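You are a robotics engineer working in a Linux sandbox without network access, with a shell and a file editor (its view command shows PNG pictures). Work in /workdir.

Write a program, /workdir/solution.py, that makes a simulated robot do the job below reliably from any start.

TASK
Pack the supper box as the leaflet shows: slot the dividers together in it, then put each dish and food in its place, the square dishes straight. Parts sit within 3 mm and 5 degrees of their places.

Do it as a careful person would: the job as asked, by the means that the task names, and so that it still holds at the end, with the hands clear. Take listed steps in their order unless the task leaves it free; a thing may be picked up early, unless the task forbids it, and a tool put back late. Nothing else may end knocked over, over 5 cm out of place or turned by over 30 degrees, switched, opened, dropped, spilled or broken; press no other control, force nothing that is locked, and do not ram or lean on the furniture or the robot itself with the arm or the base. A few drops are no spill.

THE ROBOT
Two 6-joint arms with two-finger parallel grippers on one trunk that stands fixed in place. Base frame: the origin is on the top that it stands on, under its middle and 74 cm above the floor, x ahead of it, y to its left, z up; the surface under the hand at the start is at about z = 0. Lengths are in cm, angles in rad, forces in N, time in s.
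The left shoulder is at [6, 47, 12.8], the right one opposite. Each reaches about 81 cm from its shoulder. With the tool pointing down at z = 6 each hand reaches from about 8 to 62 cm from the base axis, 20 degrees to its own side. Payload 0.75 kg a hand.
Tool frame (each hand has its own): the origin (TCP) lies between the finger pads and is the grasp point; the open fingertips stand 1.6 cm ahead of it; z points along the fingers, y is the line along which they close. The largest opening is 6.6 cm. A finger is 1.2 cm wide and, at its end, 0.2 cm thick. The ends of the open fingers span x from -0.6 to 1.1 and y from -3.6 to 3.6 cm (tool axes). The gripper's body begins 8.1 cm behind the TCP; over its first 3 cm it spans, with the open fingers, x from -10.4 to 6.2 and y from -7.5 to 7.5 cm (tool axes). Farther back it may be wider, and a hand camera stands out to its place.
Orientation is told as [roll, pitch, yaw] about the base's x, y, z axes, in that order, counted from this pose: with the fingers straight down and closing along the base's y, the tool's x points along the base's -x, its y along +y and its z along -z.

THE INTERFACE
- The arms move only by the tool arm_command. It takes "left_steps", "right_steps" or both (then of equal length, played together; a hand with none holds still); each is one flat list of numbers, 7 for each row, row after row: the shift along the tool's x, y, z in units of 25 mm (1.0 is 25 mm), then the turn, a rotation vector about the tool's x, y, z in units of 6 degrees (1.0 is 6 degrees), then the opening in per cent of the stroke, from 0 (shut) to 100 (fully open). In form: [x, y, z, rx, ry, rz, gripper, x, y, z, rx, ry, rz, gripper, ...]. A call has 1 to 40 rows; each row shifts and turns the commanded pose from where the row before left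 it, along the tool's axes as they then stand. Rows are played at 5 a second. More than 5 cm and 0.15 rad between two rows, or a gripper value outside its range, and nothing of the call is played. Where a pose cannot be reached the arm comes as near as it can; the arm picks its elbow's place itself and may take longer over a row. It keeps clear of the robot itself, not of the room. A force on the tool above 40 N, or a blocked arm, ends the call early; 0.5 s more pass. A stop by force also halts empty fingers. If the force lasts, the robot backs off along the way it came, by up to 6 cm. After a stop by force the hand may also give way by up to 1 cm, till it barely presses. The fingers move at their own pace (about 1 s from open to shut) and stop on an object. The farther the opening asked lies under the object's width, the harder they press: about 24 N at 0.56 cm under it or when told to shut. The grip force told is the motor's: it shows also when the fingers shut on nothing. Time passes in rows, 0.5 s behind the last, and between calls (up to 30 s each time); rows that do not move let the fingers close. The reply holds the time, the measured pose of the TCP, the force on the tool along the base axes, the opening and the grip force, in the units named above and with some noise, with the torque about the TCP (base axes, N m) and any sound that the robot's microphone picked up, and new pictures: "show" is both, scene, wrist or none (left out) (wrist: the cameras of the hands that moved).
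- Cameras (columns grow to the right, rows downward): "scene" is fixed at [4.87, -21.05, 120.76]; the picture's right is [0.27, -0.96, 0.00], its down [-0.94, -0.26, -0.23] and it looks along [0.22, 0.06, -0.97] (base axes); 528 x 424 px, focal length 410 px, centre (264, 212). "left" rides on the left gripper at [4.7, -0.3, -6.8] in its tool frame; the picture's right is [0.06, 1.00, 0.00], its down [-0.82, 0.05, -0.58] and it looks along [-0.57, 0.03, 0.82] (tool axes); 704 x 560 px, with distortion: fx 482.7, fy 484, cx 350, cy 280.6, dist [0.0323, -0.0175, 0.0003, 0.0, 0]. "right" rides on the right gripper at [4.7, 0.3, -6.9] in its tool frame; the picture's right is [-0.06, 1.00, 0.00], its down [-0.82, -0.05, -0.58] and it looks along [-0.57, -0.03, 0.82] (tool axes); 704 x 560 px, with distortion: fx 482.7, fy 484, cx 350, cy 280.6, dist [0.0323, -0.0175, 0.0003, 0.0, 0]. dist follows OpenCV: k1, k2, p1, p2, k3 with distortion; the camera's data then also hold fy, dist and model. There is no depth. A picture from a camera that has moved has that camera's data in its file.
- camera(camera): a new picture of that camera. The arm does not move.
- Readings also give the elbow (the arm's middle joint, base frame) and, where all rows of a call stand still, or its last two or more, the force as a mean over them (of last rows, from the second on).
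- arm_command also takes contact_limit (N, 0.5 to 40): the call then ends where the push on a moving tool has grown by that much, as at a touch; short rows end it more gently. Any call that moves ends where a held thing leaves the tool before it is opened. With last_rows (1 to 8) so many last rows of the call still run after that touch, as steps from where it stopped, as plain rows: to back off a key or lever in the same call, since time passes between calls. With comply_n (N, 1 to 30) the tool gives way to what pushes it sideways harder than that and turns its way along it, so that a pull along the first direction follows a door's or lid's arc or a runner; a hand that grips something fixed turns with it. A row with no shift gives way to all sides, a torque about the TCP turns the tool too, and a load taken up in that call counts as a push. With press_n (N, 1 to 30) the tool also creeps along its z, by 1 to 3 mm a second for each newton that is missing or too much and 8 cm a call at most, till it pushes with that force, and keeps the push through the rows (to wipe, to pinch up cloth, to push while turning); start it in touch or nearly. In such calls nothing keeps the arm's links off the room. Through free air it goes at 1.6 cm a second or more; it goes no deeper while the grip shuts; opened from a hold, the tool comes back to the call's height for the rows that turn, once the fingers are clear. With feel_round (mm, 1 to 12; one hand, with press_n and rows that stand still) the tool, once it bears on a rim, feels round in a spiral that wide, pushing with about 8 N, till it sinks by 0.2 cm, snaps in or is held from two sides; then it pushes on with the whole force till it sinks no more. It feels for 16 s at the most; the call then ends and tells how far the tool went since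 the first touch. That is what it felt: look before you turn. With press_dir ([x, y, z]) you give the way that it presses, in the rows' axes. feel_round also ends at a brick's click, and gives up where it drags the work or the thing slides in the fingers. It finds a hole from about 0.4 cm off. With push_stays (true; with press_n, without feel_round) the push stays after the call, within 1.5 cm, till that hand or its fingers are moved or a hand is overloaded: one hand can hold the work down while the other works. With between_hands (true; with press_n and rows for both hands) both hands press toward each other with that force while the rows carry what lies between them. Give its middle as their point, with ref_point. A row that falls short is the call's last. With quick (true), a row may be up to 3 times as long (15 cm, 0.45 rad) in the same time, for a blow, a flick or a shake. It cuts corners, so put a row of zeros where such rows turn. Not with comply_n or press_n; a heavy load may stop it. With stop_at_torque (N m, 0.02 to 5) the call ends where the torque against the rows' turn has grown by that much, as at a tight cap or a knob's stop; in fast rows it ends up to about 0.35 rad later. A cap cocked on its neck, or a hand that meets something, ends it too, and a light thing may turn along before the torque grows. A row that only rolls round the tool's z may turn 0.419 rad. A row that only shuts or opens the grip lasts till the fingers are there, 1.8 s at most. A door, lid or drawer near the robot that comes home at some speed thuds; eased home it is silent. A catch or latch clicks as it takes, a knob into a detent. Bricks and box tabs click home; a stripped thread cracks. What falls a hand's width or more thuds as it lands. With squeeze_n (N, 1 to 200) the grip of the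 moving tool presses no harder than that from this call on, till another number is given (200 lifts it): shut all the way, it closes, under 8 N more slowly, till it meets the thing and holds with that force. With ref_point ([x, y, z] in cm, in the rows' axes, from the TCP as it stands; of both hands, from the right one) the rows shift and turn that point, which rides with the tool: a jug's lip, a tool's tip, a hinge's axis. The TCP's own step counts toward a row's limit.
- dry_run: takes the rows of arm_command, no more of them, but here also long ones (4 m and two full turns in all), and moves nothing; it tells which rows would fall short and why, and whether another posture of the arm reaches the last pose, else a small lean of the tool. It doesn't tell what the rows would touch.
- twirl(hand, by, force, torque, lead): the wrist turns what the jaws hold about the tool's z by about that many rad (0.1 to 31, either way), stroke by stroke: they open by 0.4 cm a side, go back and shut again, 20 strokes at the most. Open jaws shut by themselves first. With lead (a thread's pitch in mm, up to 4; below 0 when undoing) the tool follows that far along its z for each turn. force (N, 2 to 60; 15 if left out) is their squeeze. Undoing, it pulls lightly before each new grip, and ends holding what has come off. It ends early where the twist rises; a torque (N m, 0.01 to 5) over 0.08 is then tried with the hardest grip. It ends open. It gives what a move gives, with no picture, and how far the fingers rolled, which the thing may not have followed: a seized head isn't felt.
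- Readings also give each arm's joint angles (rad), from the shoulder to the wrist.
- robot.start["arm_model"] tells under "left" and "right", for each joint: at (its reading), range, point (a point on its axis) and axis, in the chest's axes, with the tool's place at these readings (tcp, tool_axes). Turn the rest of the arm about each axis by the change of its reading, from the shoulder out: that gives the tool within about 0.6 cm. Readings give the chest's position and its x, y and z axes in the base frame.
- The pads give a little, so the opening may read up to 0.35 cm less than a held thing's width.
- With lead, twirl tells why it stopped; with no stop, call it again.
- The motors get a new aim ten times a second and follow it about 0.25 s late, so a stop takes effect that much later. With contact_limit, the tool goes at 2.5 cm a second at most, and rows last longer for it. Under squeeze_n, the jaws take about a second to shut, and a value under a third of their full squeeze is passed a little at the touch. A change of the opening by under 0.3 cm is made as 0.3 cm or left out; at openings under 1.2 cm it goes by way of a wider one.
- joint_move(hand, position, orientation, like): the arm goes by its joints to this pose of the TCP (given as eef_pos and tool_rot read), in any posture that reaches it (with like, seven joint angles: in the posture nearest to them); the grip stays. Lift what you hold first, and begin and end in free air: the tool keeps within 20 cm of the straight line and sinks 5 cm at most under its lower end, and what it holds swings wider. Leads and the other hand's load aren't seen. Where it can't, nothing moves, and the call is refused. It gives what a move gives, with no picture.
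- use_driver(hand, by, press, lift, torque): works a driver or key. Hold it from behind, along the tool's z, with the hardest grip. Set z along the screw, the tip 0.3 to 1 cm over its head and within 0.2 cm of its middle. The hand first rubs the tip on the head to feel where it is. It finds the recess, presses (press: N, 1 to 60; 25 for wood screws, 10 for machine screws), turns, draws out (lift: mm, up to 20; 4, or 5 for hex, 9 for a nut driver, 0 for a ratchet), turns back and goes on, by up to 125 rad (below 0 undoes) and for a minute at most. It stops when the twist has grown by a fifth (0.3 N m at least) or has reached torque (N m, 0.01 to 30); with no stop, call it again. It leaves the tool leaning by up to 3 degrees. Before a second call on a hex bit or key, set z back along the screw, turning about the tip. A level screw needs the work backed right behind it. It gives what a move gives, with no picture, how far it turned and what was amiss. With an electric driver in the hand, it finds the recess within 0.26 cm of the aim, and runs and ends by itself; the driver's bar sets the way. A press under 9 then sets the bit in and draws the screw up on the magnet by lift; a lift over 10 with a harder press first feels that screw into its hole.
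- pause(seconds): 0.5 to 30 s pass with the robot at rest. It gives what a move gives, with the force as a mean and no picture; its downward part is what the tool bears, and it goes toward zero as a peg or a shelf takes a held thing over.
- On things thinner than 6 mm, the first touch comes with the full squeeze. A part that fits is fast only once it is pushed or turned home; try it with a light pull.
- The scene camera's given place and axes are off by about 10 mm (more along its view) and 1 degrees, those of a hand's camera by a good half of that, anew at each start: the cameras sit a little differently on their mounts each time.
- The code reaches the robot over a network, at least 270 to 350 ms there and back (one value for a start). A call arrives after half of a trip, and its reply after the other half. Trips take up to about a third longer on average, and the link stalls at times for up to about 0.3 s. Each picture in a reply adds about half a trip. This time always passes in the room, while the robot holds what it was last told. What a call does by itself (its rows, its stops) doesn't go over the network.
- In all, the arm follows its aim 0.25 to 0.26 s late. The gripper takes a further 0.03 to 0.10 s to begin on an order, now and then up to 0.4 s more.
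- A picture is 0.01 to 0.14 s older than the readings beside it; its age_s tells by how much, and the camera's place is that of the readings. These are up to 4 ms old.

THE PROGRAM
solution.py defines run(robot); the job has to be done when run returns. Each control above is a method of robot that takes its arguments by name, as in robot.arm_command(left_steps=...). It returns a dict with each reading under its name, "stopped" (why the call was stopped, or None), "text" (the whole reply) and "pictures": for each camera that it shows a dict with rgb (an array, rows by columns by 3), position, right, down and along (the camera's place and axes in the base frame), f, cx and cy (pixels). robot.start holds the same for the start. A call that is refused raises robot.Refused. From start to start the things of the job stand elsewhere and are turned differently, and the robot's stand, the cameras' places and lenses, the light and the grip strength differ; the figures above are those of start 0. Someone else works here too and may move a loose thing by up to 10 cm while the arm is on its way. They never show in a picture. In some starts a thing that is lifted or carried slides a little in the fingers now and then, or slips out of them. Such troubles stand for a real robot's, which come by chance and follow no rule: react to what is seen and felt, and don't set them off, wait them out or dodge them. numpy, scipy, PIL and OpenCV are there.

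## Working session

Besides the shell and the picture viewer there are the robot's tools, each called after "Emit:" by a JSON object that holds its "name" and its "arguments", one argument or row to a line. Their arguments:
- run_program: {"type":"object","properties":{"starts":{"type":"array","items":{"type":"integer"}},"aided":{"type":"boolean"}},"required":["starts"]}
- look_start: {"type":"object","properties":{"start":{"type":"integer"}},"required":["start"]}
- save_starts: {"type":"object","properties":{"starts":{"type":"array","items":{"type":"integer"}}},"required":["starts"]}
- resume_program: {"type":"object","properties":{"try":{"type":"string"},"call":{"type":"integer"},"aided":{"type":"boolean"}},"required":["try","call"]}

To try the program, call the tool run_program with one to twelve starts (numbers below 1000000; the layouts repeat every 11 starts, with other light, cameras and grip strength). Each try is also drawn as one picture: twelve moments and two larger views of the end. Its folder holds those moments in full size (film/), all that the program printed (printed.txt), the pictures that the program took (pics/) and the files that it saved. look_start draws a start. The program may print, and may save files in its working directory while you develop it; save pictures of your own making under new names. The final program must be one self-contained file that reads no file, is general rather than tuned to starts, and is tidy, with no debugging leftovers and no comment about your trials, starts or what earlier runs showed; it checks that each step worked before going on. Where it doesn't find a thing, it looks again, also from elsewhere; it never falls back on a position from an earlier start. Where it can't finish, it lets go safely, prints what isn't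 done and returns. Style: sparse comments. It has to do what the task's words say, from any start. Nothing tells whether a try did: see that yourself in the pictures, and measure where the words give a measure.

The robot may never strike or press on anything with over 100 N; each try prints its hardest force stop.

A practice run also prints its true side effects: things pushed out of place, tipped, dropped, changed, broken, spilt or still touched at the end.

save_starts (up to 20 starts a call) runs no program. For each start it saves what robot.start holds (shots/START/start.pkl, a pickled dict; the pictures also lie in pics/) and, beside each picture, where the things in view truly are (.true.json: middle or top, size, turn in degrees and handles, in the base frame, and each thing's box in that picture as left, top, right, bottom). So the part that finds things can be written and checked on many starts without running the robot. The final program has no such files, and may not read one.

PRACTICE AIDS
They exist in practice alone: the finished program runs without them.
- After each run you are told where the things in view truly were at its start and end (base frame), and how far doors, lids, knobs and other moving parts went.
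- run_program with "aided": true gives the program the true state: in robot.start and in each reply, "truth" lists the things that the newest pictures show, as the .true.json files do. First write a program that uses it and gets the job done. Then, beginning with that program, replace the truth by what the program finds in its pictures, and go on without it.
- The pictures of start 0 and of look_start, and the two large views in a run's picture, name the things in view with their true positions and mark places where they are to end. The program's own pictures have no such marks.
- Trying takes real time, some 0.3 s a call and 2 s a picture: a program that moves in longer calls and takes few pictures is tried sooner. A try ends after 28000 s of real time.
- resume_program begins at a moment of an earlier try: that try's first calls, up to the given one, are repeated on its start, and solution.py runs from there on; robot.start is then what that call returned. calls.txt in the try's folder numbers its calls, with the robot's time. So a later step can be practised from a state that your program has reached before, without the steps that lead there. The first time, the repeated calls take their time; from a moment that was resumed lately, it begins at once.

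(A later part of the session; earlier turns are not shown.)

```bash
cd /workdir; wc -l src/*.py; cat src/10_geometry.py src/20_arm.py
```

```text
  139 src/10_geometry.py
  208 src/20_arm.py
  201 src/30_view.py
   96 src/40_box.py
  229 src/50_things.py
  172 src/60_motion.py
  211 src/70_job.py
  272 src/80_packer.py
   16 src/90_run.py
 1544 total
"""Packs the supper box: dividers, then dishes, then foods, as the leaflet shows.

Each arm first calibrates its joints and its camera on the rim of the box. Things are then
found by colour, located by fitting their outlines, and checked after they are put down.
Lengths are in cm, angles in rad, poses are 4 x 4 matrices; the table top is z = 0.
"""
import functools
import itertools
from dataclasses import dataclass, field

import cv2
import numpy as np
from scipy.spatial.transform import Rotation

DEG = np.pi / 180
X, Y, Z = range(3)


class Trouble(Exception):
    """A step did not work out."""


# ---------------------------------------------------------------- geometry

def first(pair):
    return pair[0]


def shift(x=0.0, y=0.0, z=0.0):
    pose = np.eye(4)
    pose[:3, 3] = x, y, z
    return pose


def turn(axis, angle):
    """Rotation about a coordinate axis, for one angle or an array of them."""
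    i, j = (axis + 1) % 3, (axis + 2) % 3
    pose = np.zeros(np.shape(angle) + (4, 4))
    pose[..., axis, axis] = pose[..., 3, 3] = 1
    pose[..., i, i] = pose[..., j, j] = np.cos(angle)
    pose[..., j, i] = np.sin(angle)
    pose[..., i, j] = -pose[..., j, i]
    return pose


def motion(step):
    """The pose of a shift and a rotation vector."""
    pose = shift(*step[:3])
    pose[:3, :3] = cv2.Rodrigues(np.array(step[3:], float))[0]
    return pose


def inverse(pose):
    return np.linalg.inv(pose)


def offset(start, end):
    """The shift and rotation vector that lead from start to end, in the axes of start."""
    step = inverse(start) @ end
    return np.r_[step[:3, 3], Rotation.from_matrix(step[:3, :3]).as_rotvec()]


def moved(pose, points):
    return points @ np.swapaxes(pose[..., :3, :3], -1, -2) + pose[..., None, :3, 3]


def flat(x, y, yaw, z=0.0):
    return shift(x, y, z) @ turn(Z, yaw)


def heading(pose):
    return np.arctan2(pose[1, 0], pose[0, 0])


def level(pose):
    return flat(*pose[:2, 3], heading(pose))


def lean(pose):
    return np.arccos(np.clip(pose[2, 2], -1, 1))


def length(vectors):
    return np.linalg.norm(vectors, axis=-1)


def unit(vectors):
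    return vectors / np.maximum(length(vectors), 1e-9)[..., None]


def grid(*axes):
    return np.array(list(itertools.product(*axes)), float)


def corners(size):
    return grid(*[(-s / 2, s / 2) for s in size])


def carried(pose, blocks):
    return [(pose @ at, half) for at, half in blocks]


def block(x, y, z, *half):
    """A box from its middle and three half sizes, or an upright cylinder from a radius and a half height."""
    return shift(x, y, z), np.array(half, float)


def distance_to(blocks, centres, radii=0.0):
    """The least distance of each set of balls from the blocks."""
    least = np.full(centres.shape[:-2], np.inf)
    for pose, half in blocks:
        local = np.abs(moved(inverse(pose), centres))
        beyond = (local if len(half) == 3 else np.stack([length(local[..., :2]), local[..., 2]], -1)) - half
        least = np.minimum(least, (length(np.maximum(beyond, 0)) + np.minimum(beyond.max(-1), 0) - radii).min(-1))
    return least


def blocked(blocks, eyes, points):
    """For each eye and point, whether a block lies between them."""
    hit = np.zeros(np.broadcast_shapes(eyes.shape, points.shape)[:-1], bool)
    for pose, half in blocks:
        half = half if len(half) == 3 else half[[0, 0, 1]] * [0.9, 0.9, 1]
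        start, end = moved(inverse(pose), eyes), moved(inverse(pose), points)
        times = (np.array([-half, half]).reshape(2, *[1] * hit.ndim, 3) - start) / (end - start + 1e-9)
        hit |= np.maximum(times.min(0).max(-1), 0) < np.minimum(times.max(0).min(-1), 0.99)
    return hit


def robust_fit(misses, start, spread, tolerance, rounds=5):
    """Gauss-Newton with Cauchy weights and a prior of the given widths about zero."""
    values = np.array(start, float)
    for _ in range(rounds):
        errors = misses(values)
        slopes = np.array([misses(values + step) - errors for step in np.diag(spread) * 1e-4]) * 1e4
        weighted = slopes / (tolerance ** 2 + errors ** 2)
        values -= spread * np.linalg.solve(weighted @ slopes.T + np.eye(len(values)),
                                           weighted @ errors + values / spread)
    return values


# ---------------------------------------------------------------- arm

# The tool frame used here has its origin between the fingertips.
TIP = shift(0.36, 0, 1.55)
UPPER_ARM, FOREARM, WRIST = (5.96, 0, 30.0), 30.0, 19.97
JOINT_LOW = np.array([-2.9, -1.3, 0.6, -1.6, 0.25, -2.95])
JOINT_HIGH = np.array([2.9, 1.16, 2.75, 1.6, 2.1, 2.95])
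DEAD_BAND = np.array([0.13, 0.7, 0.4, 0.1, 0.12, 0.06]) * DEG
STIFFNESS = np.array([200, 230, 230, 90, 115, 40]) * 100  # N cm per rad
ROW_UNITS = np.array([2.5] * 3 + [6 * DEG] * 3)
FULL_OPENING = 6.6
PARKED = np.array([0.0, -0.55, 2.0, 0.0, 1.45, 0.0])

# One finger as cross-sections: z, least and most x, inner and outer y from the pad.
FINGER = np.array([[0.0, -0.51, 0.5, 0.0, 0.17], [-5.2, -2.37, 1.52, 0.51, 2.47],
                   [-6.0, -2.7, 2.2, 0.58, 2.6], [-7.2, -3.15, 2.55, 0.65, 2.7]])
# Rail, camera, motor and bracket of the gripper as balls: x, y, z, radius.
GRIPPER = np.array([(-0.4, y, -11.8, 2.6) for y in np.linspace(-5.8, 5.8, 5)]
                   + [(-0.4, y, -8.8, 2.2) for y in (-4.4, -2, 2, 4.4)]
                   + [(4.8, 0, -9.4, 1.4), (2.6, 0, -10.2, 1.2), (-8.2, 0, -14.6, 3.2), (-4.5, 0, -15.5, 2.2),
                      (-0.4, 0, -15.5, 3.4), (-0.4, 0, -19, 3.6), (-0.4, 0, -22, 4.2)])


def links(joints):
    """Upper arm, forearm and TCP as seen from the shoulder."""
    q = np.moveaxis(joints, -1, 0)
    upper = turn(Z, q[0]) @ turn(Y, q[1])
    fore = upper @ shift(*UPPER_ARM) @ turn(Y, q[2])
    tcp = fore @ shift(z=FOREARM) @ turn(Z, q[3]) @ turn(Y, q[4]) @ turn(Z, q[5]) @ shift(z=WRIST)
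    return upper, fore, tcp


def joints_for(tcp):
    wrist = tcp[..., :3, 3] - WRIST * tcp[..., :3, 2]
    upper, crook = np.hypot(UPPER_ARM[0], UPPER_ARM[2]), np.arctan2(UPPER_ARM[0], UPPER_ARM[2])
    bend = np.arccos(np.clip((length(wrist) ** 2 - upper ** 2 - FOREARM ** 2) / (2 * upper * FOREARM), -1, 1))
    waist = np.arctan2(wrist[..., 1], wrist[..., 0])
    shoulder = (np.arctan2(length(wrist[..., :2]), wrist[..., 2]) - crook
                - np.arctan2(FOREARM * np.sin(bend), upper + FOREARM * np.cos(bend)))
    rest = turn(Y, -shoulder - bend - crook) @ turn(Z, -waist) @ tcp
    return np.stack([waist, shoulder, bend + crook, np.arctan2(rest[..., 1, 2], rest[..., 0, 2]),
                     np.arccos(np.clip(rest[..., 2, 2], -1, 1)), np.arctan2(rest[..., 2, 1], -rest[..., 2, 0])], -1)


def outreach(joints):
    """How far the wrist is from the waist's axis."""
    shoulder, elbow = joints[..., 1], joints[..., 2]
    return UPPER_ARM[0] * np.cos(shoulder) + UPPER_ARM[2] * np.sin(shoulder) + FOREARM * np.sin(shoulder + elbow)


def within_limits(joints):
    return ((joints > JOINT_LOW) & (joints < JOINT_HIGH)).all(-1) & (outreach(joints) > 8)


def bearing(joints):
    """How far the aim must lead the joints for each newton with which the hand is to push down."""
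    return (links(joints)[2] - links(joints + 1e-5 * np.eye(6))[2])[:, 2, 3] / 1e-5 / STIFFNESS


def pointing(yaw, tilt=0.0):
    """Fingers down, then tipped about their closing axis toward the heading yaw."""
    return turn(Z, yaw) @ turn(Y, np.pi - tilt)


def finger_points(opening, sides, depths, across=2):
    x0, x1, y0, y1 = (np.interp(depths, -FINGER[:, 0], column) for column in FINGER.T[1:])
    return np.vstack([np.c_[x, side * (opening / 2 + y), -np.asarray(depths)]
                      for side in sides for x in np.linspace(x0, x1, across) for y in (y0, y1)])


def hand_balls(opening, fine=False):
    depths = np.r_[np.linspace(0, 4, 11), 5.2, 7.2] if fine else np.linspace(0, 7.2, 7)
    points = finger_points(opening, (1, -1), depths, 2 + fine)
    return np.vstack([points, GRIPPER[:, :3]]), np.r_[np.zeros(len(points)), GRIPPER[:, 3]]


class Arm:
    """One arm with its camera. Its joints have friction, so each is led beyond its goal."""

    def __init__(self, robot, name):
        self.robot, self.name = robot, name
        self.shoulder = shift(6, 47 if name == 'left' else -47, 12.8)
        self.read(robot.start)
        picture = robot.start['pictures'][name]
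        camera = shift(*picture['position'])
        camera[:3, :3] = Rotation.from_matrix(np.c_[picture['right'], picture['down'], picture['along']]).as_matrix()
        self.given_mount = inverse(self.tcp @ TIP) @ camera
        self.lens = np.array([[picture['f'], 0, picture['cx']], [0, picture['fy'], picture['cy']], [0, 0, 1]])
        self.size = picture['rgb'].shape[1::-1]
        self.undistortion = cv2.initUndistortRectifyMap(self.lens, np.array(picture['dist'], float), None,
                                                        self.lens, self.size, cv2.CV_32FC1)
        self.set_errors(np.zeros(18))
        self.aim, self.sag, self.way = self.tcp, np.zeros(6), np.zeros(6)
        self.jaws = self.opening
        self.held, self.hold, self.width = None, None, None
        self.gain = np.full(3, 1 / 150)

    def set_errors(self, errors):
        """Joint zeros, the stand and the camera mount, six numbers each."""
        self.errors = errors
        self.base = self.shoulder @ motion(errors[6:12])
        self.mount = motion(errors[12:]) @ self.given_mount

    def read(self, reply):
        self.reply = reply
        self.tcp = shift(*reply[self.name + '_eef_pos']) @ np.diag([-1.0, 1, -1, 1])
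        self.tcp[:3, :3] = Rotation.from_euler('xyz', reply[self.name + '_tool_rot']).as_matrix() @ self.tcp[:3, :3]
        self.joints = joints_for(inverse(self.shoulder) @ self.tcp)
        self.opening = reply[self.name + '_opening']

    def tool(self, joints=None):
        """Where the fingertips truly are at these readings."""
        return self.base @ links((self.joints if joints is None else joints) + self.errors[:6])[2] @ TIP

    def solve(self, tool):
        return joints_for(inverse(self.base) @ tool @ inverse(TIP)) - self.errors[:6]

    def balls(self, joints=None):
        """Centres and radii of balls that cover the load, the hand, the forearm and the upper arm."""
        upper, fore, tcp = (self.base @ link
                            for link in links((self.joints if joints is None else joints) + self.errors[:6]))
        along, (hand, radii) = np.linspace(0.15, 1, 6)[:, None], hand_balls(self.opening)
        load = moved(self.hold, self.held.kind.hull) if self.held else np.zeros((0, 3))
        centres = np.concatenate([moved(tcp @ TIP, np.vstack([load, hand])),
                                  moved(fore, along * [0, 0, FOREARM]), moved(upper, along * UPPER_ARM)], -2)
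        return centres, np.r_[np.zeros(len(load)), radii, np.full(12, 4.5)]

    def play(self, aims, **options):
        """Sends joint aims as rows."""
        rows = []
        for joints in aims:
            row = np.round(offset(self.aim, self.shoulder @ links(joints)[2]) / ROW_UNITS, 4)
            self.aim = self.aim @ motion(row * ROW_UNITS)
            rows.append([*row.tolist(), round(float(np.clip(self.jaws / FULL_OPENING, 0, 1)) * 100, 1)])
        for k in range(0, len(rows), 40):
            self.read(self.robot.arm_command(**{self.name + '_steps': sum(rows[k:k + 40], [])}, **options))
            if self.reply['stopped'] or 'out of reach' in self.reply['text']:
                self.aim, self.way = self.tcp, np.zeros(6)
                raise Trouble(f'the {self.name} arm was stopped ({self.reply["stopped"] or "out of reach"})')

    def aimed(self):
        return joints_for(inverse(self.shoulder) @ self.aim)

    def follow(self, path, pace=3.5, learn=0.0, force=0.0):
        """Goes through the joint positions of path at pace cm a row, pushing down with force."""
        aims, here, last = [], self.joints, self.aimed()
        for goal in path:
            self.way = np.where(np.abs(goal - here) > 0.03 * DEG, np.sign(goal - here), self.way)
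            here, aim = goal, goal + self.sag + self.way * DEAD_BAND + force * bearing(goal)
            steps = np.diff(links(np.linspace(last, aim, 21))[2], axis=0) * 20
            rows = max(length(steps[:, :3, 3]).max() / pace, length(steps[:, :3, :3].reshape(20, 9)).max() / 0.195)
            aims += list(np.linspace(last, aim, int(rows) + 2)[1:])
            last = aim
        self.play(aims)
        self.sag = np.clip(self.sag + learn * (here - self.joints), -3 * DEG, 3 * DEG)

    def line(self, start, end):
        step = offset(start, end)
        parts = int(max(length(step[:3]) / 1.5, length(step[3:]) / 0.1)) + 1
        return self.solve(np.array([start @ motion(step * k / parts) for k in range(1, parts + 1)]))

    def slide(self, *tools, pace=1.2, learn=0.7, force=0.0):
        """Goes through the tool poses on straight lines."""
        path = np.vstack([self.line(*pair) for pair in zip((self.tool(),) + tools, tools)])
        if np.abs(np.diff(np.vstack([self.joints, path]), axis=0)).max() > 0.6:
            raise Trouble(f'the {self.name} arm has no straight way')
        self.follow(path, pace, learn, force)

    def nudge(self, tool, tries=1):
        """Shifts the aim by what the hand lacks to tool, which leaves the friction in the joints as it is."""
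        for _ in range(tries):
            step = (self.shoulder @ links(self.solve(tool))[2] - self.tcp)[:3, 3]
            if length(step) < 0.15:
                break
            rows = int(length(step) / 0.5) + 1
            aims = np.array([shift(*step * k / rows) @ self.aim for k in range(1, rows + 1)])
            self.play(joints_for(inverse(self.shoulder) @ aims))

    def settle(self, pose, hold, points, slack, tries=6):
        """Comes down until the points of a thing at hold in the hand are within slack of their places at pose."""
        tool = pose @ inverse(hold)
        for k in range(tries):
            self.slide(shift(z=0.4) @ tool, tool, learn=0.5 if k else 0.7)
            miss = moved(inverse(pose) @ self.tool() @ hold, points) - points
            note('settle', self.name, k, np.abs(miss).max(0))
            if (np.abs(miss) < np.multiply(slack, 1 + k / 6)).all():
                break

    def press(self, lowest, most):
        """Pushes straight down, with up to most newtons, till the fingertips are at lowest or sink no more."""
        start, force = self.tool(), 6
        while force <= most and self.tool()[2, 3] > lowest and self.reply[self.name + '_ft_force'][2] < 33:
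            height = self.tool()[2, 3]
            joints = self.solve(shift(z=height - 0.25 - start[2, 3]) @ start)
            self.play(np.linspace(self.aimed(), joints + self.sag + force * bearing(joints), 4)[1:])
            force += 4 * (height - self.tool()[2, 3] < 0.15)
            note('press', force, (self.tool() - start)[:3, 3], self.reply[self.name + '_ft_force'])
        self.play(np.linspace(self.aimed(), self.joints + self.sag, 4)[1:])

    def set_jaws(self, opening, squeeze=200):
        self.jaws = opening
        self.play([self.aimed()] * 2, squeeze_n=squeeze)

    def picture(self):
        self.play([self.aimed()], show='wrist')
        return View(self, self.reply['pictures'][self.name]['rgb'])
```

```bash
cd /workdir; cat src/30_view.py src/40_box.py
```

```text
# ---------------------------------------------------------------- pictures

BRIGHTER, LESS_RED = np.full(3, 1 / 3), np.array([-1.0, 1, 0])
MAP_CELL = 0.5
MAP = np.dstack(np.meshgrid(np.arange(-8, 78, MAP_CELL), np.arange(-78, 62, MAP_CELL), [0]))


@functools.lru_cache(60)
def tint(view, colour):
    """How well each pixel fits a range of hue, saturation, value and chroma, from 0 to 1."""
    smooth = cv2.GaussianBlur(view.rgb * np.float32(view.arm.gain), (0, 0), 1.2)
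    hue, saturation, value = cv2.split(cv2.cvtColor(smooth, cv2.COLOR_RGB2HSV))
    fit, channels = 1, ((hue + 60) % 360 - 60, saturation, value, saturation * value)
    for channel, (low, high), soft in zip(channels, colour, (3, 0.08, 0.2, 0.12)):
        fit = fit * np.clip(0.5 + np.minimum(channel - low, high - channel) / soft, 0, 1)
    return fit


def project(lens, points):
    return points[..., :2] / np.maximum(points[..., 2:], 0.3) * lens.diagonal()[:2] + lens[:2, 2]


def sample(image, pixels):
    if not pixels.size:
        return np.zeros(pixels.shape[:2] + image.shape[2:])
    pixels = pixels.astype(np.float32)
    return cv2.remap(image, pixels[..., 0], pixels[..., 1], cv2.INTER_LINEAR, borderMode=cv2.BORDER_REPLICATE)


def fill(mask, pixels, value=1):
    cv2.fillConvexPoly(mask, cv2.convexHull(np.clip(np.round(pixels), -9999, 9999).astype(np.int32)), value)


def draw_fingers(mask, lens, tool, opening):
    """Marks the fingers of a gripper whose tool frame is given in the camera's frame."""
    for side, depths in itertools.product((1, -1), ((0, 5.2), (5.2, 7.2))):
        fill(mask, project(lens, moved(tool, finger_points(opening, [side], depths))))


def finger_mask(arm, opening, margin):
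    mask = np.zeros(arm.size[::-1], np.uint8)
    draw_fingers(mask, arm.lens, inverse(arm.mount), opening)
    mask[[0, -1]] = mask[:, [0, -1]] = 1
    return cv2.dilate(mask, np.ones((2 * margin + 1,) * 2, np.uint8))


def marked(mask, pixels):
    column, row = np.moveaxis(np.clip(pixels, 0, np.array(mask.shape[::-1]) - 1).astype(int), -1, 0)
    return mask[row, column] > 0


def view_weight(rays):
    """Higher for rays to a camera that is near and overhead."""
    return 40 * np.maximum(rays[..., 2], 0) / (rays ** 2).sum(-1) * np.minimum(40 / length(rays), 1)


def peak(values):
    """Where each row is highest, between its samples, and how high."""
    rows, best = np.arange(len(values)), values[:, 1:-1].argmax(1) + 1
    before, top, after = (values[rows, best + k] for k in (-1, 0, 1))
    return best + np.clip((before - after) / np.minimum(2 * (before - 2 * top + after), -1e-9), -0.5, 0.5), top


def strokes(segments, spacing):
    """Points and directions along segments (start, end, colour weights of the edge)."""
    points, tangents, weights = [], [], []
    for start, end, weight in segments:
        run = np.subtract(end, start)
        count = int(length(run) / spacing) + 1
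        points.append(start + (np.arange(count)[:, None] + 0.5) / count * run)
        tangents.append(np.tile(unit(run), (count, 1)))
        weights.append(np.tile(weight, (count, 1)))
    return np.vstack(points), np.vstack(tangents), np.vstack(weights)


@dataclass
class Matches:
    """Points of a model and the edges found for them in a picture."""
    lens: np.ndarray
    points: np.ndarray
    pixels: np.ndarray
    normals: np.ndarray
    sought: int

    def misses(self, pose):
        return ((project(self.lens, moved(pose, self.points)) - self.pixels) * self.normals).sum(1)


class View:
    """An undistorted picture of a hand camera."""

    def __init__(self, arm, rgb):
        self.arm, self.joints, self.opening, self.lens = arm, arm.joints, arm.opening, arm.lens
        self.rgb = cv2.remap(rgb, *arm.undistortion, cv2.INTER_CUBIC, borderMode=cv2.BORDER_REPLICATE)
        self.correction = np.eye(4)
        self.hide()

    @property
    def camera(self):
        return self.correction @ self.arm.tool(self.joints) @ self.arm.mount

    def hide(self, other=None):
        """Masks the camera's own fingers and, if the other arm is given, both arms."""
        self.hidden = finger_mask(self.arm, self.opening, 6)
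        if other:
            back, mask = inverse(self.camera), np.zeros_like(self.hidden)
            draw_fingers(mask, self.lens, back @ other.tool(), other.opening)
            centres, radii = (np.concatenate([theirs, own[-12:]])
                              for theirs, own in zip(other.balls(), self.arm.balls(self.joints)))
            for centre, radius in zip(moved(back, centres), radii):
                if radius and centre[2] > radius:
                    fill(mask, project(self.lens, centre + corners([1.7 * radius] * 3)))
            self.hidden |= cv2.dilate(mask, np.ones((9, 9), np.uint8))

    def pixels(self, points):
        return project(self.lens, moved(inverse(self.camera), points))

    def sees(self, points):
        return ~marked(self.hidden, self.pixels(points)) & (moved(inverse(self.camera), points)[..., 2] > 3)

    def weight(self, points):
        return view_weight(self.camera[:3, 3] - points)

    def from_above(self, image, height):
        """The image laid on a level plane, and where that plane is seen."""
        points = MAP + [0, 0, height]
        seen = self.sees(points)
        return sample(np.float32(image), self.pixels(points)) * seen, seen

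    def match(self, pose, points, tangents, reach, strength, masked=True):
        """Seeks edges across the outline of a model whose pose is given in the camera's frame.

        strength rates the places on lines that run outward across it; an edge rates over 1."""
        pixels = project(self.lens, moved(pose, points))
        along = unit(project(self.lens, moved(pose, points + 0.01 * tangents)) - pixels)
        normals = along[:, ::-1] * [1, -1]
        lines = pixels[:, None] + np.arange(-reach - 1.5, reach + 1.6, 0.5)[:, None] * normals[:, None]
        colours = np.mean([sample(self.rgb, lines + k * along[:, None]) for k in (-1.5, -0.5, 0.5, 1.5)], 0)
        rating = strength(lines, colours)
        sought = (moved(pose, points)[:, 2] > 2) & (pixels > 5).all(1) & (pixels < np.subtract(self.arm.size, 6)).all(1)
        if masked:
            rating[marked(self.hidden, lines[:, 2:-2])] = 0
            sought &= ~marked(self.hidden, pixels)
        place, top = peak(rating)
        good = sought & (top > 1)
        found = pixels + (place[:, None] / 2 - reach - 0.5) * normals
        return Matches(self.lens, points[good], found[good], normals[good], sought.sum())

    def match_segments(self, pose, segments, spacing, reach, blocks=(), masked=True):
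        """Matches straight edges (start, end, the colour weights that rise across it)."""
        outline = strokes(segments, spacing)
        points, tangents, weights = (part[~blocked(blocks, inverse(pose)[None, :3, 3], outline[0])] for part in outline)

        def strength(_, colours):
            signal = ((102 * (colours / 255) ** 2.2 if reach <= 6 else colours / 8) * weights[:, None]).sum(2)
            return signal[:, 4:] - signal[:, :-4]

        return self.match(pose, points, tangents, reach, strength, masked)


def refine(pose, spread, reaches, eyes, seek, play=0.0, frame=np.eye(4)):
    """Fits a pose to edges. eyes are (view, camera pose), spread the prior's widths along the axes of frame.

    Each camera may be off by play. Returns the pose, the share of the sought points that lie
    on an edge, and the matches."""
    spread = np.maximum(np.r_[spread, np.tile([play, play, 2 * play], len(eyes) * (play > 0))], 1e-5)
    backs, values = [inverse(camera) for _, camera in eyes], np.zeros(len(spread))
    centre = shift(*(pose - frame)[:3, 3]) @ frame
    attitude = inverse(centre) @ pose

    def seen(v):
        trial = centre @ motion(v[:6]) @ attitude
        return [shift(*v[6 + 3 * k:9 + 3 * k]) @ back @ trial for k, back in enumerate(backs)]

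    def misses(v):
        return np.concatenate([m.misses(at) for m, at in zip(matches, seen(v))])

    for reach in reaches:
        matches = [seek(view, at, reach) for (view, _), at in zip(eyes, seen(values))]
        values = robust_fit(misses, values, spread, max(reach / 4, 0.8), 4)
    share = (np.abs(misses(values)) < 1.4).sum() / max(sum(m.sought for m in matches), 20)
    return centre @ motion(values[:6]) @ attitude, share, matches


def rectangles(chart, size, rim, steps, count):
    """The level poses at which a rectangle is most filled, and its surround least, in a chart."""
    radius = int((length(np.array(size)) / 2 + rim) / MAP_CELL)
    points = np.dstack(np.meshgrid(*[np.arange(-radius, radius + 1) * MAP_CELL] * 2))
    scores = []
    for yaw in np.arange(steps) * np.pi / steps:
        beyond = (np.abs(points @ turn(Z, yaw)[:2, :2]) - np.array(size) / 2).max(2)
        inside, around = beyond < 0, (beyond > rim / 3) & (beyond < rim)
        kernel = np.float32(inside / inside.sum() - around / around.sum())
        scores.append(cv2.filter2D(np.float32(chart), -1, kernel, borderType=cv2.BORDER_CONSTANT))
    best, poses = np.max(scores, 0), []
    for _ in range(count):
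        row, column = np.unravel_index(best.argmax(), best.shape)
        poses.append(flat(*MAP[row, column, :2], np.argmax([score[row, column] for score in scores]) * np.pi / steps))
        best[(np.abs(moved(inverse(poses[-1]), MAP)[..., :2]) < np.array(size) / 2 + rim).all(2)] = -9
    return poses

# ---------------------------------------------------------------- box and calibration

BOX_INSIDE, BOX_HEIGHT, BOX_FLOOR, SLOT_TOP = (27.0, 18.0), 4.4, 0.6, 4.2
BOX_RIM = grid(np.linspace(-13.5, 13.5, 7), (-9, 9), [BOX_HEIGHT])
BOX_RIM = np.vstack([BOX_RIM, grid((-13.5, 13.5), np.linspace(-4.5, 4.5, 3), [BOX_HEIGHT])])
BOX_WALLS = [wall for way in (1, -1) for wall in (block(13.8 * way, 0, 2.2, 0.3, 9.6, 2.2),
                                                   block(0, 9.3 * way, 2.2, 14.1, 0.3, 2.2))]
TABLE_COLOUR = np.array([1, 0.733, 0.48])
ERROR_SPREAD = np.r_[np.array([1, 1, 1, 3, 3, 3]) * DEG, [0.5] * 3, [0.5 * DEG] * 3, [0.6] * 3, [0.8 * DEG] * 3]


def match_box(view, pose, reach, blocks=(), divided=False):
    """The red-to-black edges of the rim and the dividers and, close up, the rim against the table."""
    eye, segments = inverse(pose)[:3, 3], []
    for side in range(4):
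        spin = turn(Z, side * np.pi / 2)
        far, wide = (13.51, 9.0) if side % 2 == 0 else (9.0, 13.51)
        out = spin[:3, 0] @ eye
        lines = [(far + 0.03, 4.38, LESS_RED) if out > far else (far, 4.29, LESS_RED)]
        if reach < 10 and out < far + 0.5:
            lines.append((far + 0.585, 4.38, BRIGHTER))
        if divided:
            lines += [(x - 0.3, SLOT_TOP, LESS_RED) for x in ((0,) if side % 2 else (-4.6, 4.6)) if out > x]
        segments += [(*moved(spin, np.array([[x, wide - 0.5, z], [x, 0.5 - wide, z]])), tone) for x, z, tone in lines]
    return view.match_segments(pose, segments, 0.6 if length(eye) > 22 else 0.3, reach, blocks)


def spot_box(views):
    chart = max((view.from_above(view.rgb[..., 0] > 2.0 * view.rgb[..., 1] + 10, BOX_HEIGHT)[0] for view in views),
                key=np.sum)
    return rectangles(chart, BOX_INSIDE, 3, 60, 1)[0] if chart.sum() > 500 else None


def match_fingers(view, pose, reach):
    segments = []
    for side in (1, -1):
        chain = (np.array([[-2.13, 0.45, -4.55], [-0.51, 0, 0], [0.5, 0, 0], [0.5, 0.168, 0], [1.0, 1.3, -2.55]])
                 + [0, view.opening / 2, 0]) * [1, side, 1]
        for start, end in (chain[0:2], chain[1:3], chain[3:5]):
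            start, end = start + 0.12 * unit(end - start), end + 0.12 * unit(start - end)
            segments.append((start, end, BRIGHTER) if side > 0 else (end, start, BRIGHTER))
    return view.match_segments(pose, segments, 0.1, reach, masked=False)


def measure_fingers(views):
    """Matches the outline of the open fingers in the mean of pictures with various backgrounds."""
    arm = views[0].arm
    blend = View(arm, views[0].rgb)
    blend.rgb, blend.opening = np.mean([view.rgb for view in views], 0, np.float32), views[0].opening
    pose, share, matches = refine(np.eye(4), ERROR_SPREAD[12:] * [1, 1, 1, 2, 2, 2], (70, 45, 25, 12, 6, 3, 3),
                                  [(blend, arm.given_mount)], match_fingers)
    if share < 0.6:
        raise Trouble(f'the {arm.name} camera does not show its fingers')
    arm.set_errors(np.r_[arm.errors[:12], offset(pose, np.eye(4))])
    return matches[0]


def adjust(arms, box, sightings, fingers):
    """Finds the arms' errors and the box's pose that explain all sightings (view, matches) of the rim."""
    spread = np.r_[np.tile(ERROR_SPREAD, len(arms)), 20, 20, 1]

    def misses(values):
        for arm, errors in zip(arms, values[:-3].reshape(-1, 18)):
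            arm.set_errors(errors)
        pose = box @ flat(*values[-3:])
        return np.concatenate([matches.misses(inverse(view.camera) @ pose) for view, matches in sightings]
                              + [fingers[arm].misses(inverse(arm.mount)) for arm in arms])

    values = np.concatenate([arm.errors for arm in arms] + [np.zeros(3)])
    for tolerance in (30, 6, 1.5):
        values = robust_fit(misses, values, spread, tolerance, 3)
    misses(values)
    return box @ flat(*values[-3:])


def sight_box(view, box):
    """Matches the rim in one picture without trusting the camera's pose."""
    spread, eyes = [4, 4, 4, 0.1, 0.1, 0.1], [(view, view.camera)]
    for fresh in (False, True):
        start = spot_box([view]) if fresh else box
        if start is not None:
            start = start @ turn(Z, np.pi * (start[:2, 0] @ box[:2, 0] < 0))
            _, share, matches = refine(start, spread, (45, 25, 12, 6, 3, 3), eyes, match_box)
            if share > 0.8 and len(matches[0].points) > 90:
                return view, matches[0]
    return None



def balance(views):
    """Sets a camera's colour gains so that the table has its usual colour."""
    points = grid(np.arange(5, 55, 2), np.arange(-55, 50, 2), [0])
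    colours = 1.0 + np.vstack([sample(view.rgb, view.pixels(points[view.sees(points)])[None])[0]
                               for view in views if view.sees(points).any()])
    views[0].arm.gain = TABLE_COLOUR / (np.median(colours[:, 1]) * np.median(colours / colours[:, 1:2], 0))
```

```bash
cd /workdir; cat src/50_things.py
```

```text
# ---------------------------------------------------------------- things

ANY = (-999, 999)
BLUE, GREEN, YELLOW = ((205, 270), (0.2, 2), ANY), ((52, 160), (0.2, 2), ANY), ((37, 60), (0.5, 2), (0.6, 9))
WHITE, PINK, RED = (ANY, (-1, 0.24), (0.6, 9)), ((-40, 16), (0.09, 0.42), (0.7, 9)), ((-20, 4), (0.4, 2), ANY)
ORANGE, OCHRE = ((13, 24.5), (0.42, 2), (0.85, 9)), ((32.5, 41), (0.44, 0.75), (0.7, 9))
BROWN, CREAM, BLACK = ((12, 28), (0.25, 2), (0.25, 0.95)), ((34, 46), (0.2, 0.5), (0.85, 9)), (ANY, ANY, (-1, 0.48))
UMBER, PAPER, GLOSS = ((0, 50), ANY, (0, 0.75)), (ANY, (-1, 0.13), (0.7, 9)), (ANY, ANY, ANY, (-1, 0.25))


def lathe(*profile):
    """A round body from its radii at some heights."""
    angles = np.arange(40) * np.pi / 20
    return np.vstack([np.c_[r * np.cos(angles), r * np.sin(angles), np.full(40, z)] for r, z in profile])


def square(*profile):
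    return np.vstack([grid((-r, r), (-r, r), [z]) for r, z in profile])


def pillow(size, radius=0.0):
    ball = unit(grid(*[(0, 0.41, 1)] * 3)[1:]) * radius + np.array(size) / 2 - radius
    return np.unique(np.vstack([ball * signs for signs in corners((2, 2, 2))]), axis=0) + [0, 0, size[2] / 2]


class Kind:
    """A shape of convex, coloured parts, with its origin in the middle of its bounds.

    It looks the same after a turn by period degrees, and may lie in one of the falls (attitude, odds)."""

    def __init__(self, name, period, falls, parts, marks=(), walls=0, floors=(0, 1.2), screens=(), sheen=None):
        self.name, self.period, self.floors, self.sheen = name, period * DEG, floors, sheen
        self.rests = [(np.eye(4), 1), *falls]
        self.size = np.ptp(np.vstack([part for part, _ in parts]), axis=0)
        self.parts = [(part - [0, 0, self.size[2] / 2], colour) for part, colour in [*parts, *marks]]
        self.solids, self.screens = len(parts), list(screens)
        self.points = np.vstack([part for part, _ in self.parts])
        self.radius = length(self.points).max()
        x, y, z = self.size / 2
        self.hull = grid(np.linspace(-x, x, int(x) + 2), (-y, y), (-z, z))
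        self.blocks = [block(0, 0, 0, x, y, z) if period else block(0, 0, 0, x, z)]
        if walls:
            self.blocks = [(turn(Z, k * 2 * np.pi / walls) @ shift(x - 0.16), np.array([0.16, x * np.tan(np.pi / walls), z]))
                           for k in range(walls)]

    def foot(self, pose):
        return moved(pose, self.points)[:, 2].min()

    def resting(self, pose, floor):
        return shift(z=floor - self.foot(pose)) @ pose

    def outline(self, pose, count, blocks=(), marks=True):
        """Points, tangents and part numbers of the edges that a camera sees of the shape at this pose."""
        parts = [part for part, _ in self.parts[:None if marks else self.solids]]
        spacing = 2 * np.pi * min(self.radius, 7) / length(pose[:3, 3]) / count
        pieces, fronts = [], []
        for k in np.argsort([length(moved(pose, part).mean(0)) for part in parts]):
            pixels = np.float32(project(np.eye(3), moved(pose, parts[k])) * 500)
            ring = parts[k][cv2.convexHull(pixels, returnPoints=False)[:, 0]]
            runs, rays = np.roll(ring, -1, 0) - ring, unit(moved(pose, ring))
            planes = np.cross(rays, np.roll(rays, -1, 0))
            ends = np.cumsum(length(planes))
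            places = np.arange(spacing / 2, ends[-1], spacing)
            side = np.searchsorted(ends, places)
            points = ring[side] + runs[side] * (1 - (ends[side] - places) / length(planes)[side])[:, None]
            seen = ~blocked([*blocks, *carried(pose, self.screens)], np.zeros((1, 3)), moved(pose, points))
            for front in fronts:
                seen &= (unit(moved(pose, points)) @ front.T).min(1) < -0.005
            fronts.append(unit(planes))
            pieces.append((points[seen], unit(runs[side])[seen], np.full(seen.sum(), k)))
        return map(np.concatenate, zip(*pieces))

    def tints(self, view, pixels, parts):
        """How well the pixels, a row for each point, have the colour of that point's part."""
        fit = np.zeros(pixels.shape[:2], np.float32)
        for k in np.unique(parts):
            fit[parts == k] = sample(tint(view, self.sheen or self.parts[k][1]), pixels[parts == k])
        return fit

    def match(self, view, pose, reach, blocks=()):
        points, tangents, parts = self.outline(pose, 40 + 12 * min(self.radius, 7), blocks)

        def strength(lines, colours):
            step, outward = colours[:, 4:] - colours[:, :-4], 2.5 * (lines[:, 2:3] - lines[:, :1])
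            inside, outside = (self.tints(view, lines[:, 2:-2] + way * outward, parts) for way in (-1, 1))
            rise = np.sqrt(length(2 * step - step.mean(2, keepdims=True)) / 7)
            return rise * (1 + (inside - outside) * (0.8 if reach > 3 else 0.3))

        return view.match(pose, points, tangents, reach, strength)

    def sides(self, view, pose, steps, width, blocks, marks):
        """Colour fit just inside and just outside the outline for each shift, where it is seen, and the parts."""
        back = inverse(view.camera)
        count = (20 + 3 * min(self.radius, 7)) * np.clip(0.3 / width, 0.5, 2)
        points, tangents, parts = self.outline(back @ pose, count, carried(back, blocks), marks)
        points, tangents = moved(back @ pose, points), tangents @ (back @ pose)[:3, :3].T
        pixels = project(view.lens, points[:, None] + steps @ back[:3, :3].T)
        outward = (unit(np.cross(tangents, points))[:, :2] * width * view.lens[0, 0] / points[:, 2:])[:, None]
        seen = ~marked(view.hidden, pixels) & (points[:, 2:] > 2)
        return self.tints(view, pixels - outward, parts), self.tints(view, pixels + outward, parts), seen, parts

    def contrast(self, views, pose, steps, width=0.3, blocks=(), fees=0.0):
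        """How well the right colours end at the outline, at the best shift of the pose, and that pose."""
        total, count = 0, 0
        for view in views:
            inside, outside, seen, _ = self.sides(view, pose, steps, width, blocks, False)
            total, count = total + ((inside - outside) * seen).sum(0), count + np.maximum(seen.sum(0), 0.7 * len(seen))
        scores = total / np.maximum(count, 1) - fees
        return scores.max(), shift(*steps[scores.argmax()]) @ pose

    def colouring(self, views, pose, blocks=()):
        """How well the parts show their colours."""
        samples = [self.sides(view, pose, np.zeros((1, 3)), 0.13, blocks, True) for view in views]
        inside, _, seen, parts = map(np.concatenate, zip(*samples))
        inside, parts = inside[seen], parts[seen[:, 0]]
        return np.mean([min(1, 2 * inside[parts == k].mean()) for k in np.unique(parts)] or [0])

    def fit(self, views, pose, spread, reaches, blocks=(), play=0.04, frame=np.eye(4)):
        """Returns the fitted pose and the share of the outline that lies on edges."""
        screens = {view: carried(inverse(view.camera), blocks) for view in views}
        return refine(pose, spread, reaches, [(view, view.camera) for view in views],
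                      lambda view, at, reach: self.match(view, at, reach, screens[view]), play, frame)[:2]

    def fit_strip(self, views, pose, across, blocks=(), play=0.02):
        """Fits a divider: first its long edges, then its ends, which are easily taken for the box's rim."""
        spread = [0.01, across, 0.6, 0.02, 0.08, across / 12]
        pose, _ = self.fit(views, pose, spread, (25, 12, 6, 3), blocks, play, level(pose))
        slips = np.linspace(-2, 2, 41)
        _, pose = self.contrast(views, pose, slips[:, None] * pose[:3, 0], 0.15, blocks, 0.012 * slips ** 2)
        return self.fit(views, pose, [0.1, 0.1, 0.2, 0.01, 0.02, 0.01], (5, 3, 3), blocks, play, level(pose))

    def confirm(self, views, pose, blocks):
        """Fits the shape at rest close to a pose; returns a score up to 1 and the pose."""
        pose, share = self.fit(views, pose, [1, 1, 0.06, 0.01, 0.01, 0.3], (9, 5, 3, 3), blocks)
        if 0.3 < share < 0.8 and len(views) > 1:
            loose = [1, 1, 0.6] + [0.8 / self.radius] * 3
            leaning, better = self.fit(views, pose, loose, (9, 9, 5, 3, 3), blocks)
            pose, share = (leaning, better - 0.12) if better - 0.12 > share else (pose, share)
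        contrast, _ = self.contrast(views, pose, np.zeros((1, 3)), blocks=blocks)
        _, odds = max(self.rests, key=lambda rest: np.abs(rest[0][2, :2]) @ np.abs(pose[2, :2]) + rest[0][2, 2] * pose[2, 2])
        return odds * share * self.colouring(views, pose, blocks) * min(1, 0.4 + 1.5 * contrast), pose

    def align(self, views, near, attitude, floor, blocks):
        """The best contrast and pose at rest in an attitude, about a level pose."""
        stages = [(np.arange(0, max(self.period if abs(attitude[2, 2]) > 0.5 else 2 * np.pi, 0.02) - 0.01, 15 * DEG), 2, 2)]
        if self.radius > 6:
            stages = [(np.array([-3, 0, 3]) * DEG, 7, 5), (np.arange(-2, 3) * DEG, 2, 1)]
        for yaws, along, across in stages:
            steps = grid(np.linspace(-along, along, 17), np.arange(-across, across + 0.1, 0.25), [0]) @ near[:3, :3].T
            poses = [self.resting(near @ turn(Z, yaw) @ attitude, floor) for yaw in yaws]
            contrast, pose = max((self.contrast(views, pose, steps, blocks=blocks) for pose in poses), key=first)
            near = flat(*pose[:2, 3], heading(pose))
        return contrast, pose

    def seek(self, views, near, blocks=(), floors=None):
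        """The best score and pose of the shape at rest about a level pose."""
        best = 0, None
        for (attitude, odds), floor in itertools.product(self.rests, floors or self.floors):
            contrast, pose = self.align(views, near, attitude, floor, blocks) if best[0] < odds else (0, None)
            if contrast > 0.1:
                best = max(best, self.confirm(views, pose, blocks), key=first)
        return best

    def spot(self, views, blocks, count, within=True):
        """Scores and poses at the likeliest places in a part of the map, the best first."""
        height, found = self.size[2] * 0.6 + min(self.floors), []
        for colour, part in {colour: part for part, colour in self.parts[self.solids - 1::-1]}.items():
            charts, seen = map(np.array, zip(*[view.from_above(tint(view, colour), height) for view in views]))
            weights = np.array([view.weight(MAP) for view in views]) * seen
            chart = (charts * weights).sum(0) / (weights.sum(0) + 0.1) * within
            chart[distance_to(blocks, MAP[..., None, :] + [0, 0, 1.5]) < 0] = 0
            extent = np.ptp(part, axis=0)[:2]
            size = np.maximum(0.8 * extent, extent - 1.2) + 0.4
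            for near in rectangles(chart, size, 1.8, 1 if self.radius < 6 else 45, count):
                chosen = best_views(views, moved(near, corners(self.size * [0.7, 0.7, 0])) + [0, 0, height], blocks)
                for yaw in (0, np.pi)[:1 + (self.period > 4)] if chosen else ():
                    found.append(self.seek(chosen, near @ turn(Z, yaw), blocks))
        return sorted([pair for pair in found if pair[0]], key=first, reverse=True)


def best_views(views, points, blocks, count=3):
    worth = [view.weight(points).mean() * (view.sees(points) & ~blocked(blocks, view.camera[None, :3, 3], points)).mean() ** 3
             for view in views]
    return [views[k] for k in np.argsort(worth)[::-1][:count] if worth[k] > 0.15 * max(worth)]


def dish(name, colour, rim):
    return Kind(name, 90, [(ON_SIDE, 0.6), (UPSIDE_DOWN, 0.65)], [(square((2.45, 0), (2.84, 1.78)), colour)],
                [(square((2.81, 1.79)), rim), (square((2.58, 1.8)), colour)], walls=4)


ON_SIDE, ON_END, UPSIDE_DOWN = turn(X, np.pi / 2), turn(Y, np.pi / 2), turn(X, np.pi)
WHITE_DISH, GREEN_DISH = dish('white dish', WHITE, BLUE), dish('green dish', GREEN, UMBER)
BOWL = Kind('blue bowl', 0, [(ON_SIDE, 0.7), (UPSIDE_DOWN, 0.8)],
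            [(lathe((1.98, 0), (2.41, 0.44), (2.79, 2.45), (2.74, 2.5)), BLUE)], walls=8)
RADISH = Kind('radish', 0, [(ON_SIDE, 0.95)], [(lathe((1.52, 0), (1.75, 0.26), (1.75, 2.84), (1.52, 3.1)), OCHRE)])
SALMON = Kind('salmon', 180, [(ON_SIDE, 0.85), (ON_END, 0.85)], [(pillow((4.02, 2.63, 2.3), 0.45), ORANGE)])
OMELETTE = Kind('omelette', 180, [(ON_SIDE, 0.85), (ON_END, 0.85)], [(pillow((3.8, 2.8, 2.42), 0.53), YELLOW)])
RICE = Kind('rice cake', 0, [(ON_SIDE, 0.8), (UPSIDE_DOWN, 0.7)],
            [(lathe((2.53, 0), (2.69, 0.34), (2.69, 2.63), (2.54, 2.89)), WHITE),
             (lathe((0.28, 2.85), (0.66, 3.03), (0.81, 3.31), (0.66, 3.59), (0.28, 3.78)), RED)])
POT = Kind('soy pot', 0, [(ON_SIDE, 0.95)],
           [(lathe((1.51, 0), (1.87, 0.38), (1.87, 3.18), (1.7, 3.68)), BROWN),
            (lathe((1.78, 3.68), (1.78, 4.1)), CREAM), (lathe((0.27, 4.1), (0.5, 4.92)), BROWN)])
SWEET = Kind('bean sweet', 0, [(UPSIDE_DOWN, 0.8)],
             [(lathe((1.8, 0), (2.39, 0.45), (2.43, 1.1), (2.27, 1.9), (1.66, 2.6), (0.8, 2.98), (0.1, 3.1)), PINK)])
LONG_DIVIDER, SHORT_DIVIDER = (
    Kind(name, 180, [(ON_SIDE, 0.9)], [(pillow((span, 0.6, 3.6)), BLACK)], floors=(0, 0.6), sheen=GLOSS)
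    for name, span in (('long divider', 26.8), ('short divider', 17.8)))

RACK_SLOTS = ((LONG_DIVIDER, 4.45), (SHORT_DIVIDER, 0), (SHORT_DIVIDER, -4.45))
RACK = block(0, 0, -1.6, 7.5, 6.1, 0.8)
FULL_RACK = Kind('rack', 360, [], [(pillow(kind.size) + [0, y, 0], BLACK) for kind, y in RACK_SLOTS],
                 floors=(0.6,), screens=[RACK])
BOARD = Kind('board', 180, [], [(pillow((25, 17, 1.2), 0.2), CREAM)], floors=(0,))
LEAFLET = Kind('leaflet', 360, [], [(np.array([[x, y, z] for x in (-21, 21) for y, z in ((-9.6, 0), (4.3, 26.2))]), PAPER)])
LEAFLET_STAND = [(shift(y=-2.65) @ turn(X, 62 * DEG) @ shift(z=-2), np.array([21.2, 15, 2.1])), block(0, 4, -3, 21.2, 6, 10)]


def spot_leaflet(views):
    """The pose of the leaflet, which faces the robot from the far side, and the share of its outline seen."""
    pose = shift(65, -5, 13.3)
    for reach in ((15, 36), (7.5, 7.5)):
        steps = grid(*[np.arange(-far, far + 1, 1.5) for far in reach], [0])
        _, pose = max((LEAFLET.contrast(views, flat(*pose[:2, 3], yaw * DEG, 13.3), steps, 1.2)
                       for yaw in range(-115, -64, 5)), key=first)
    views = sorted(views, key=lambda view: -LEAFLET.contrast([view], pose, np.zeros((1, 3)), 1.2)[0])[:5]
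    return LEAFLET.fit(views, pose, [2, 2, 0, 0, 0, 0.1], (25, 12, 6, 3), play=0.1)
```

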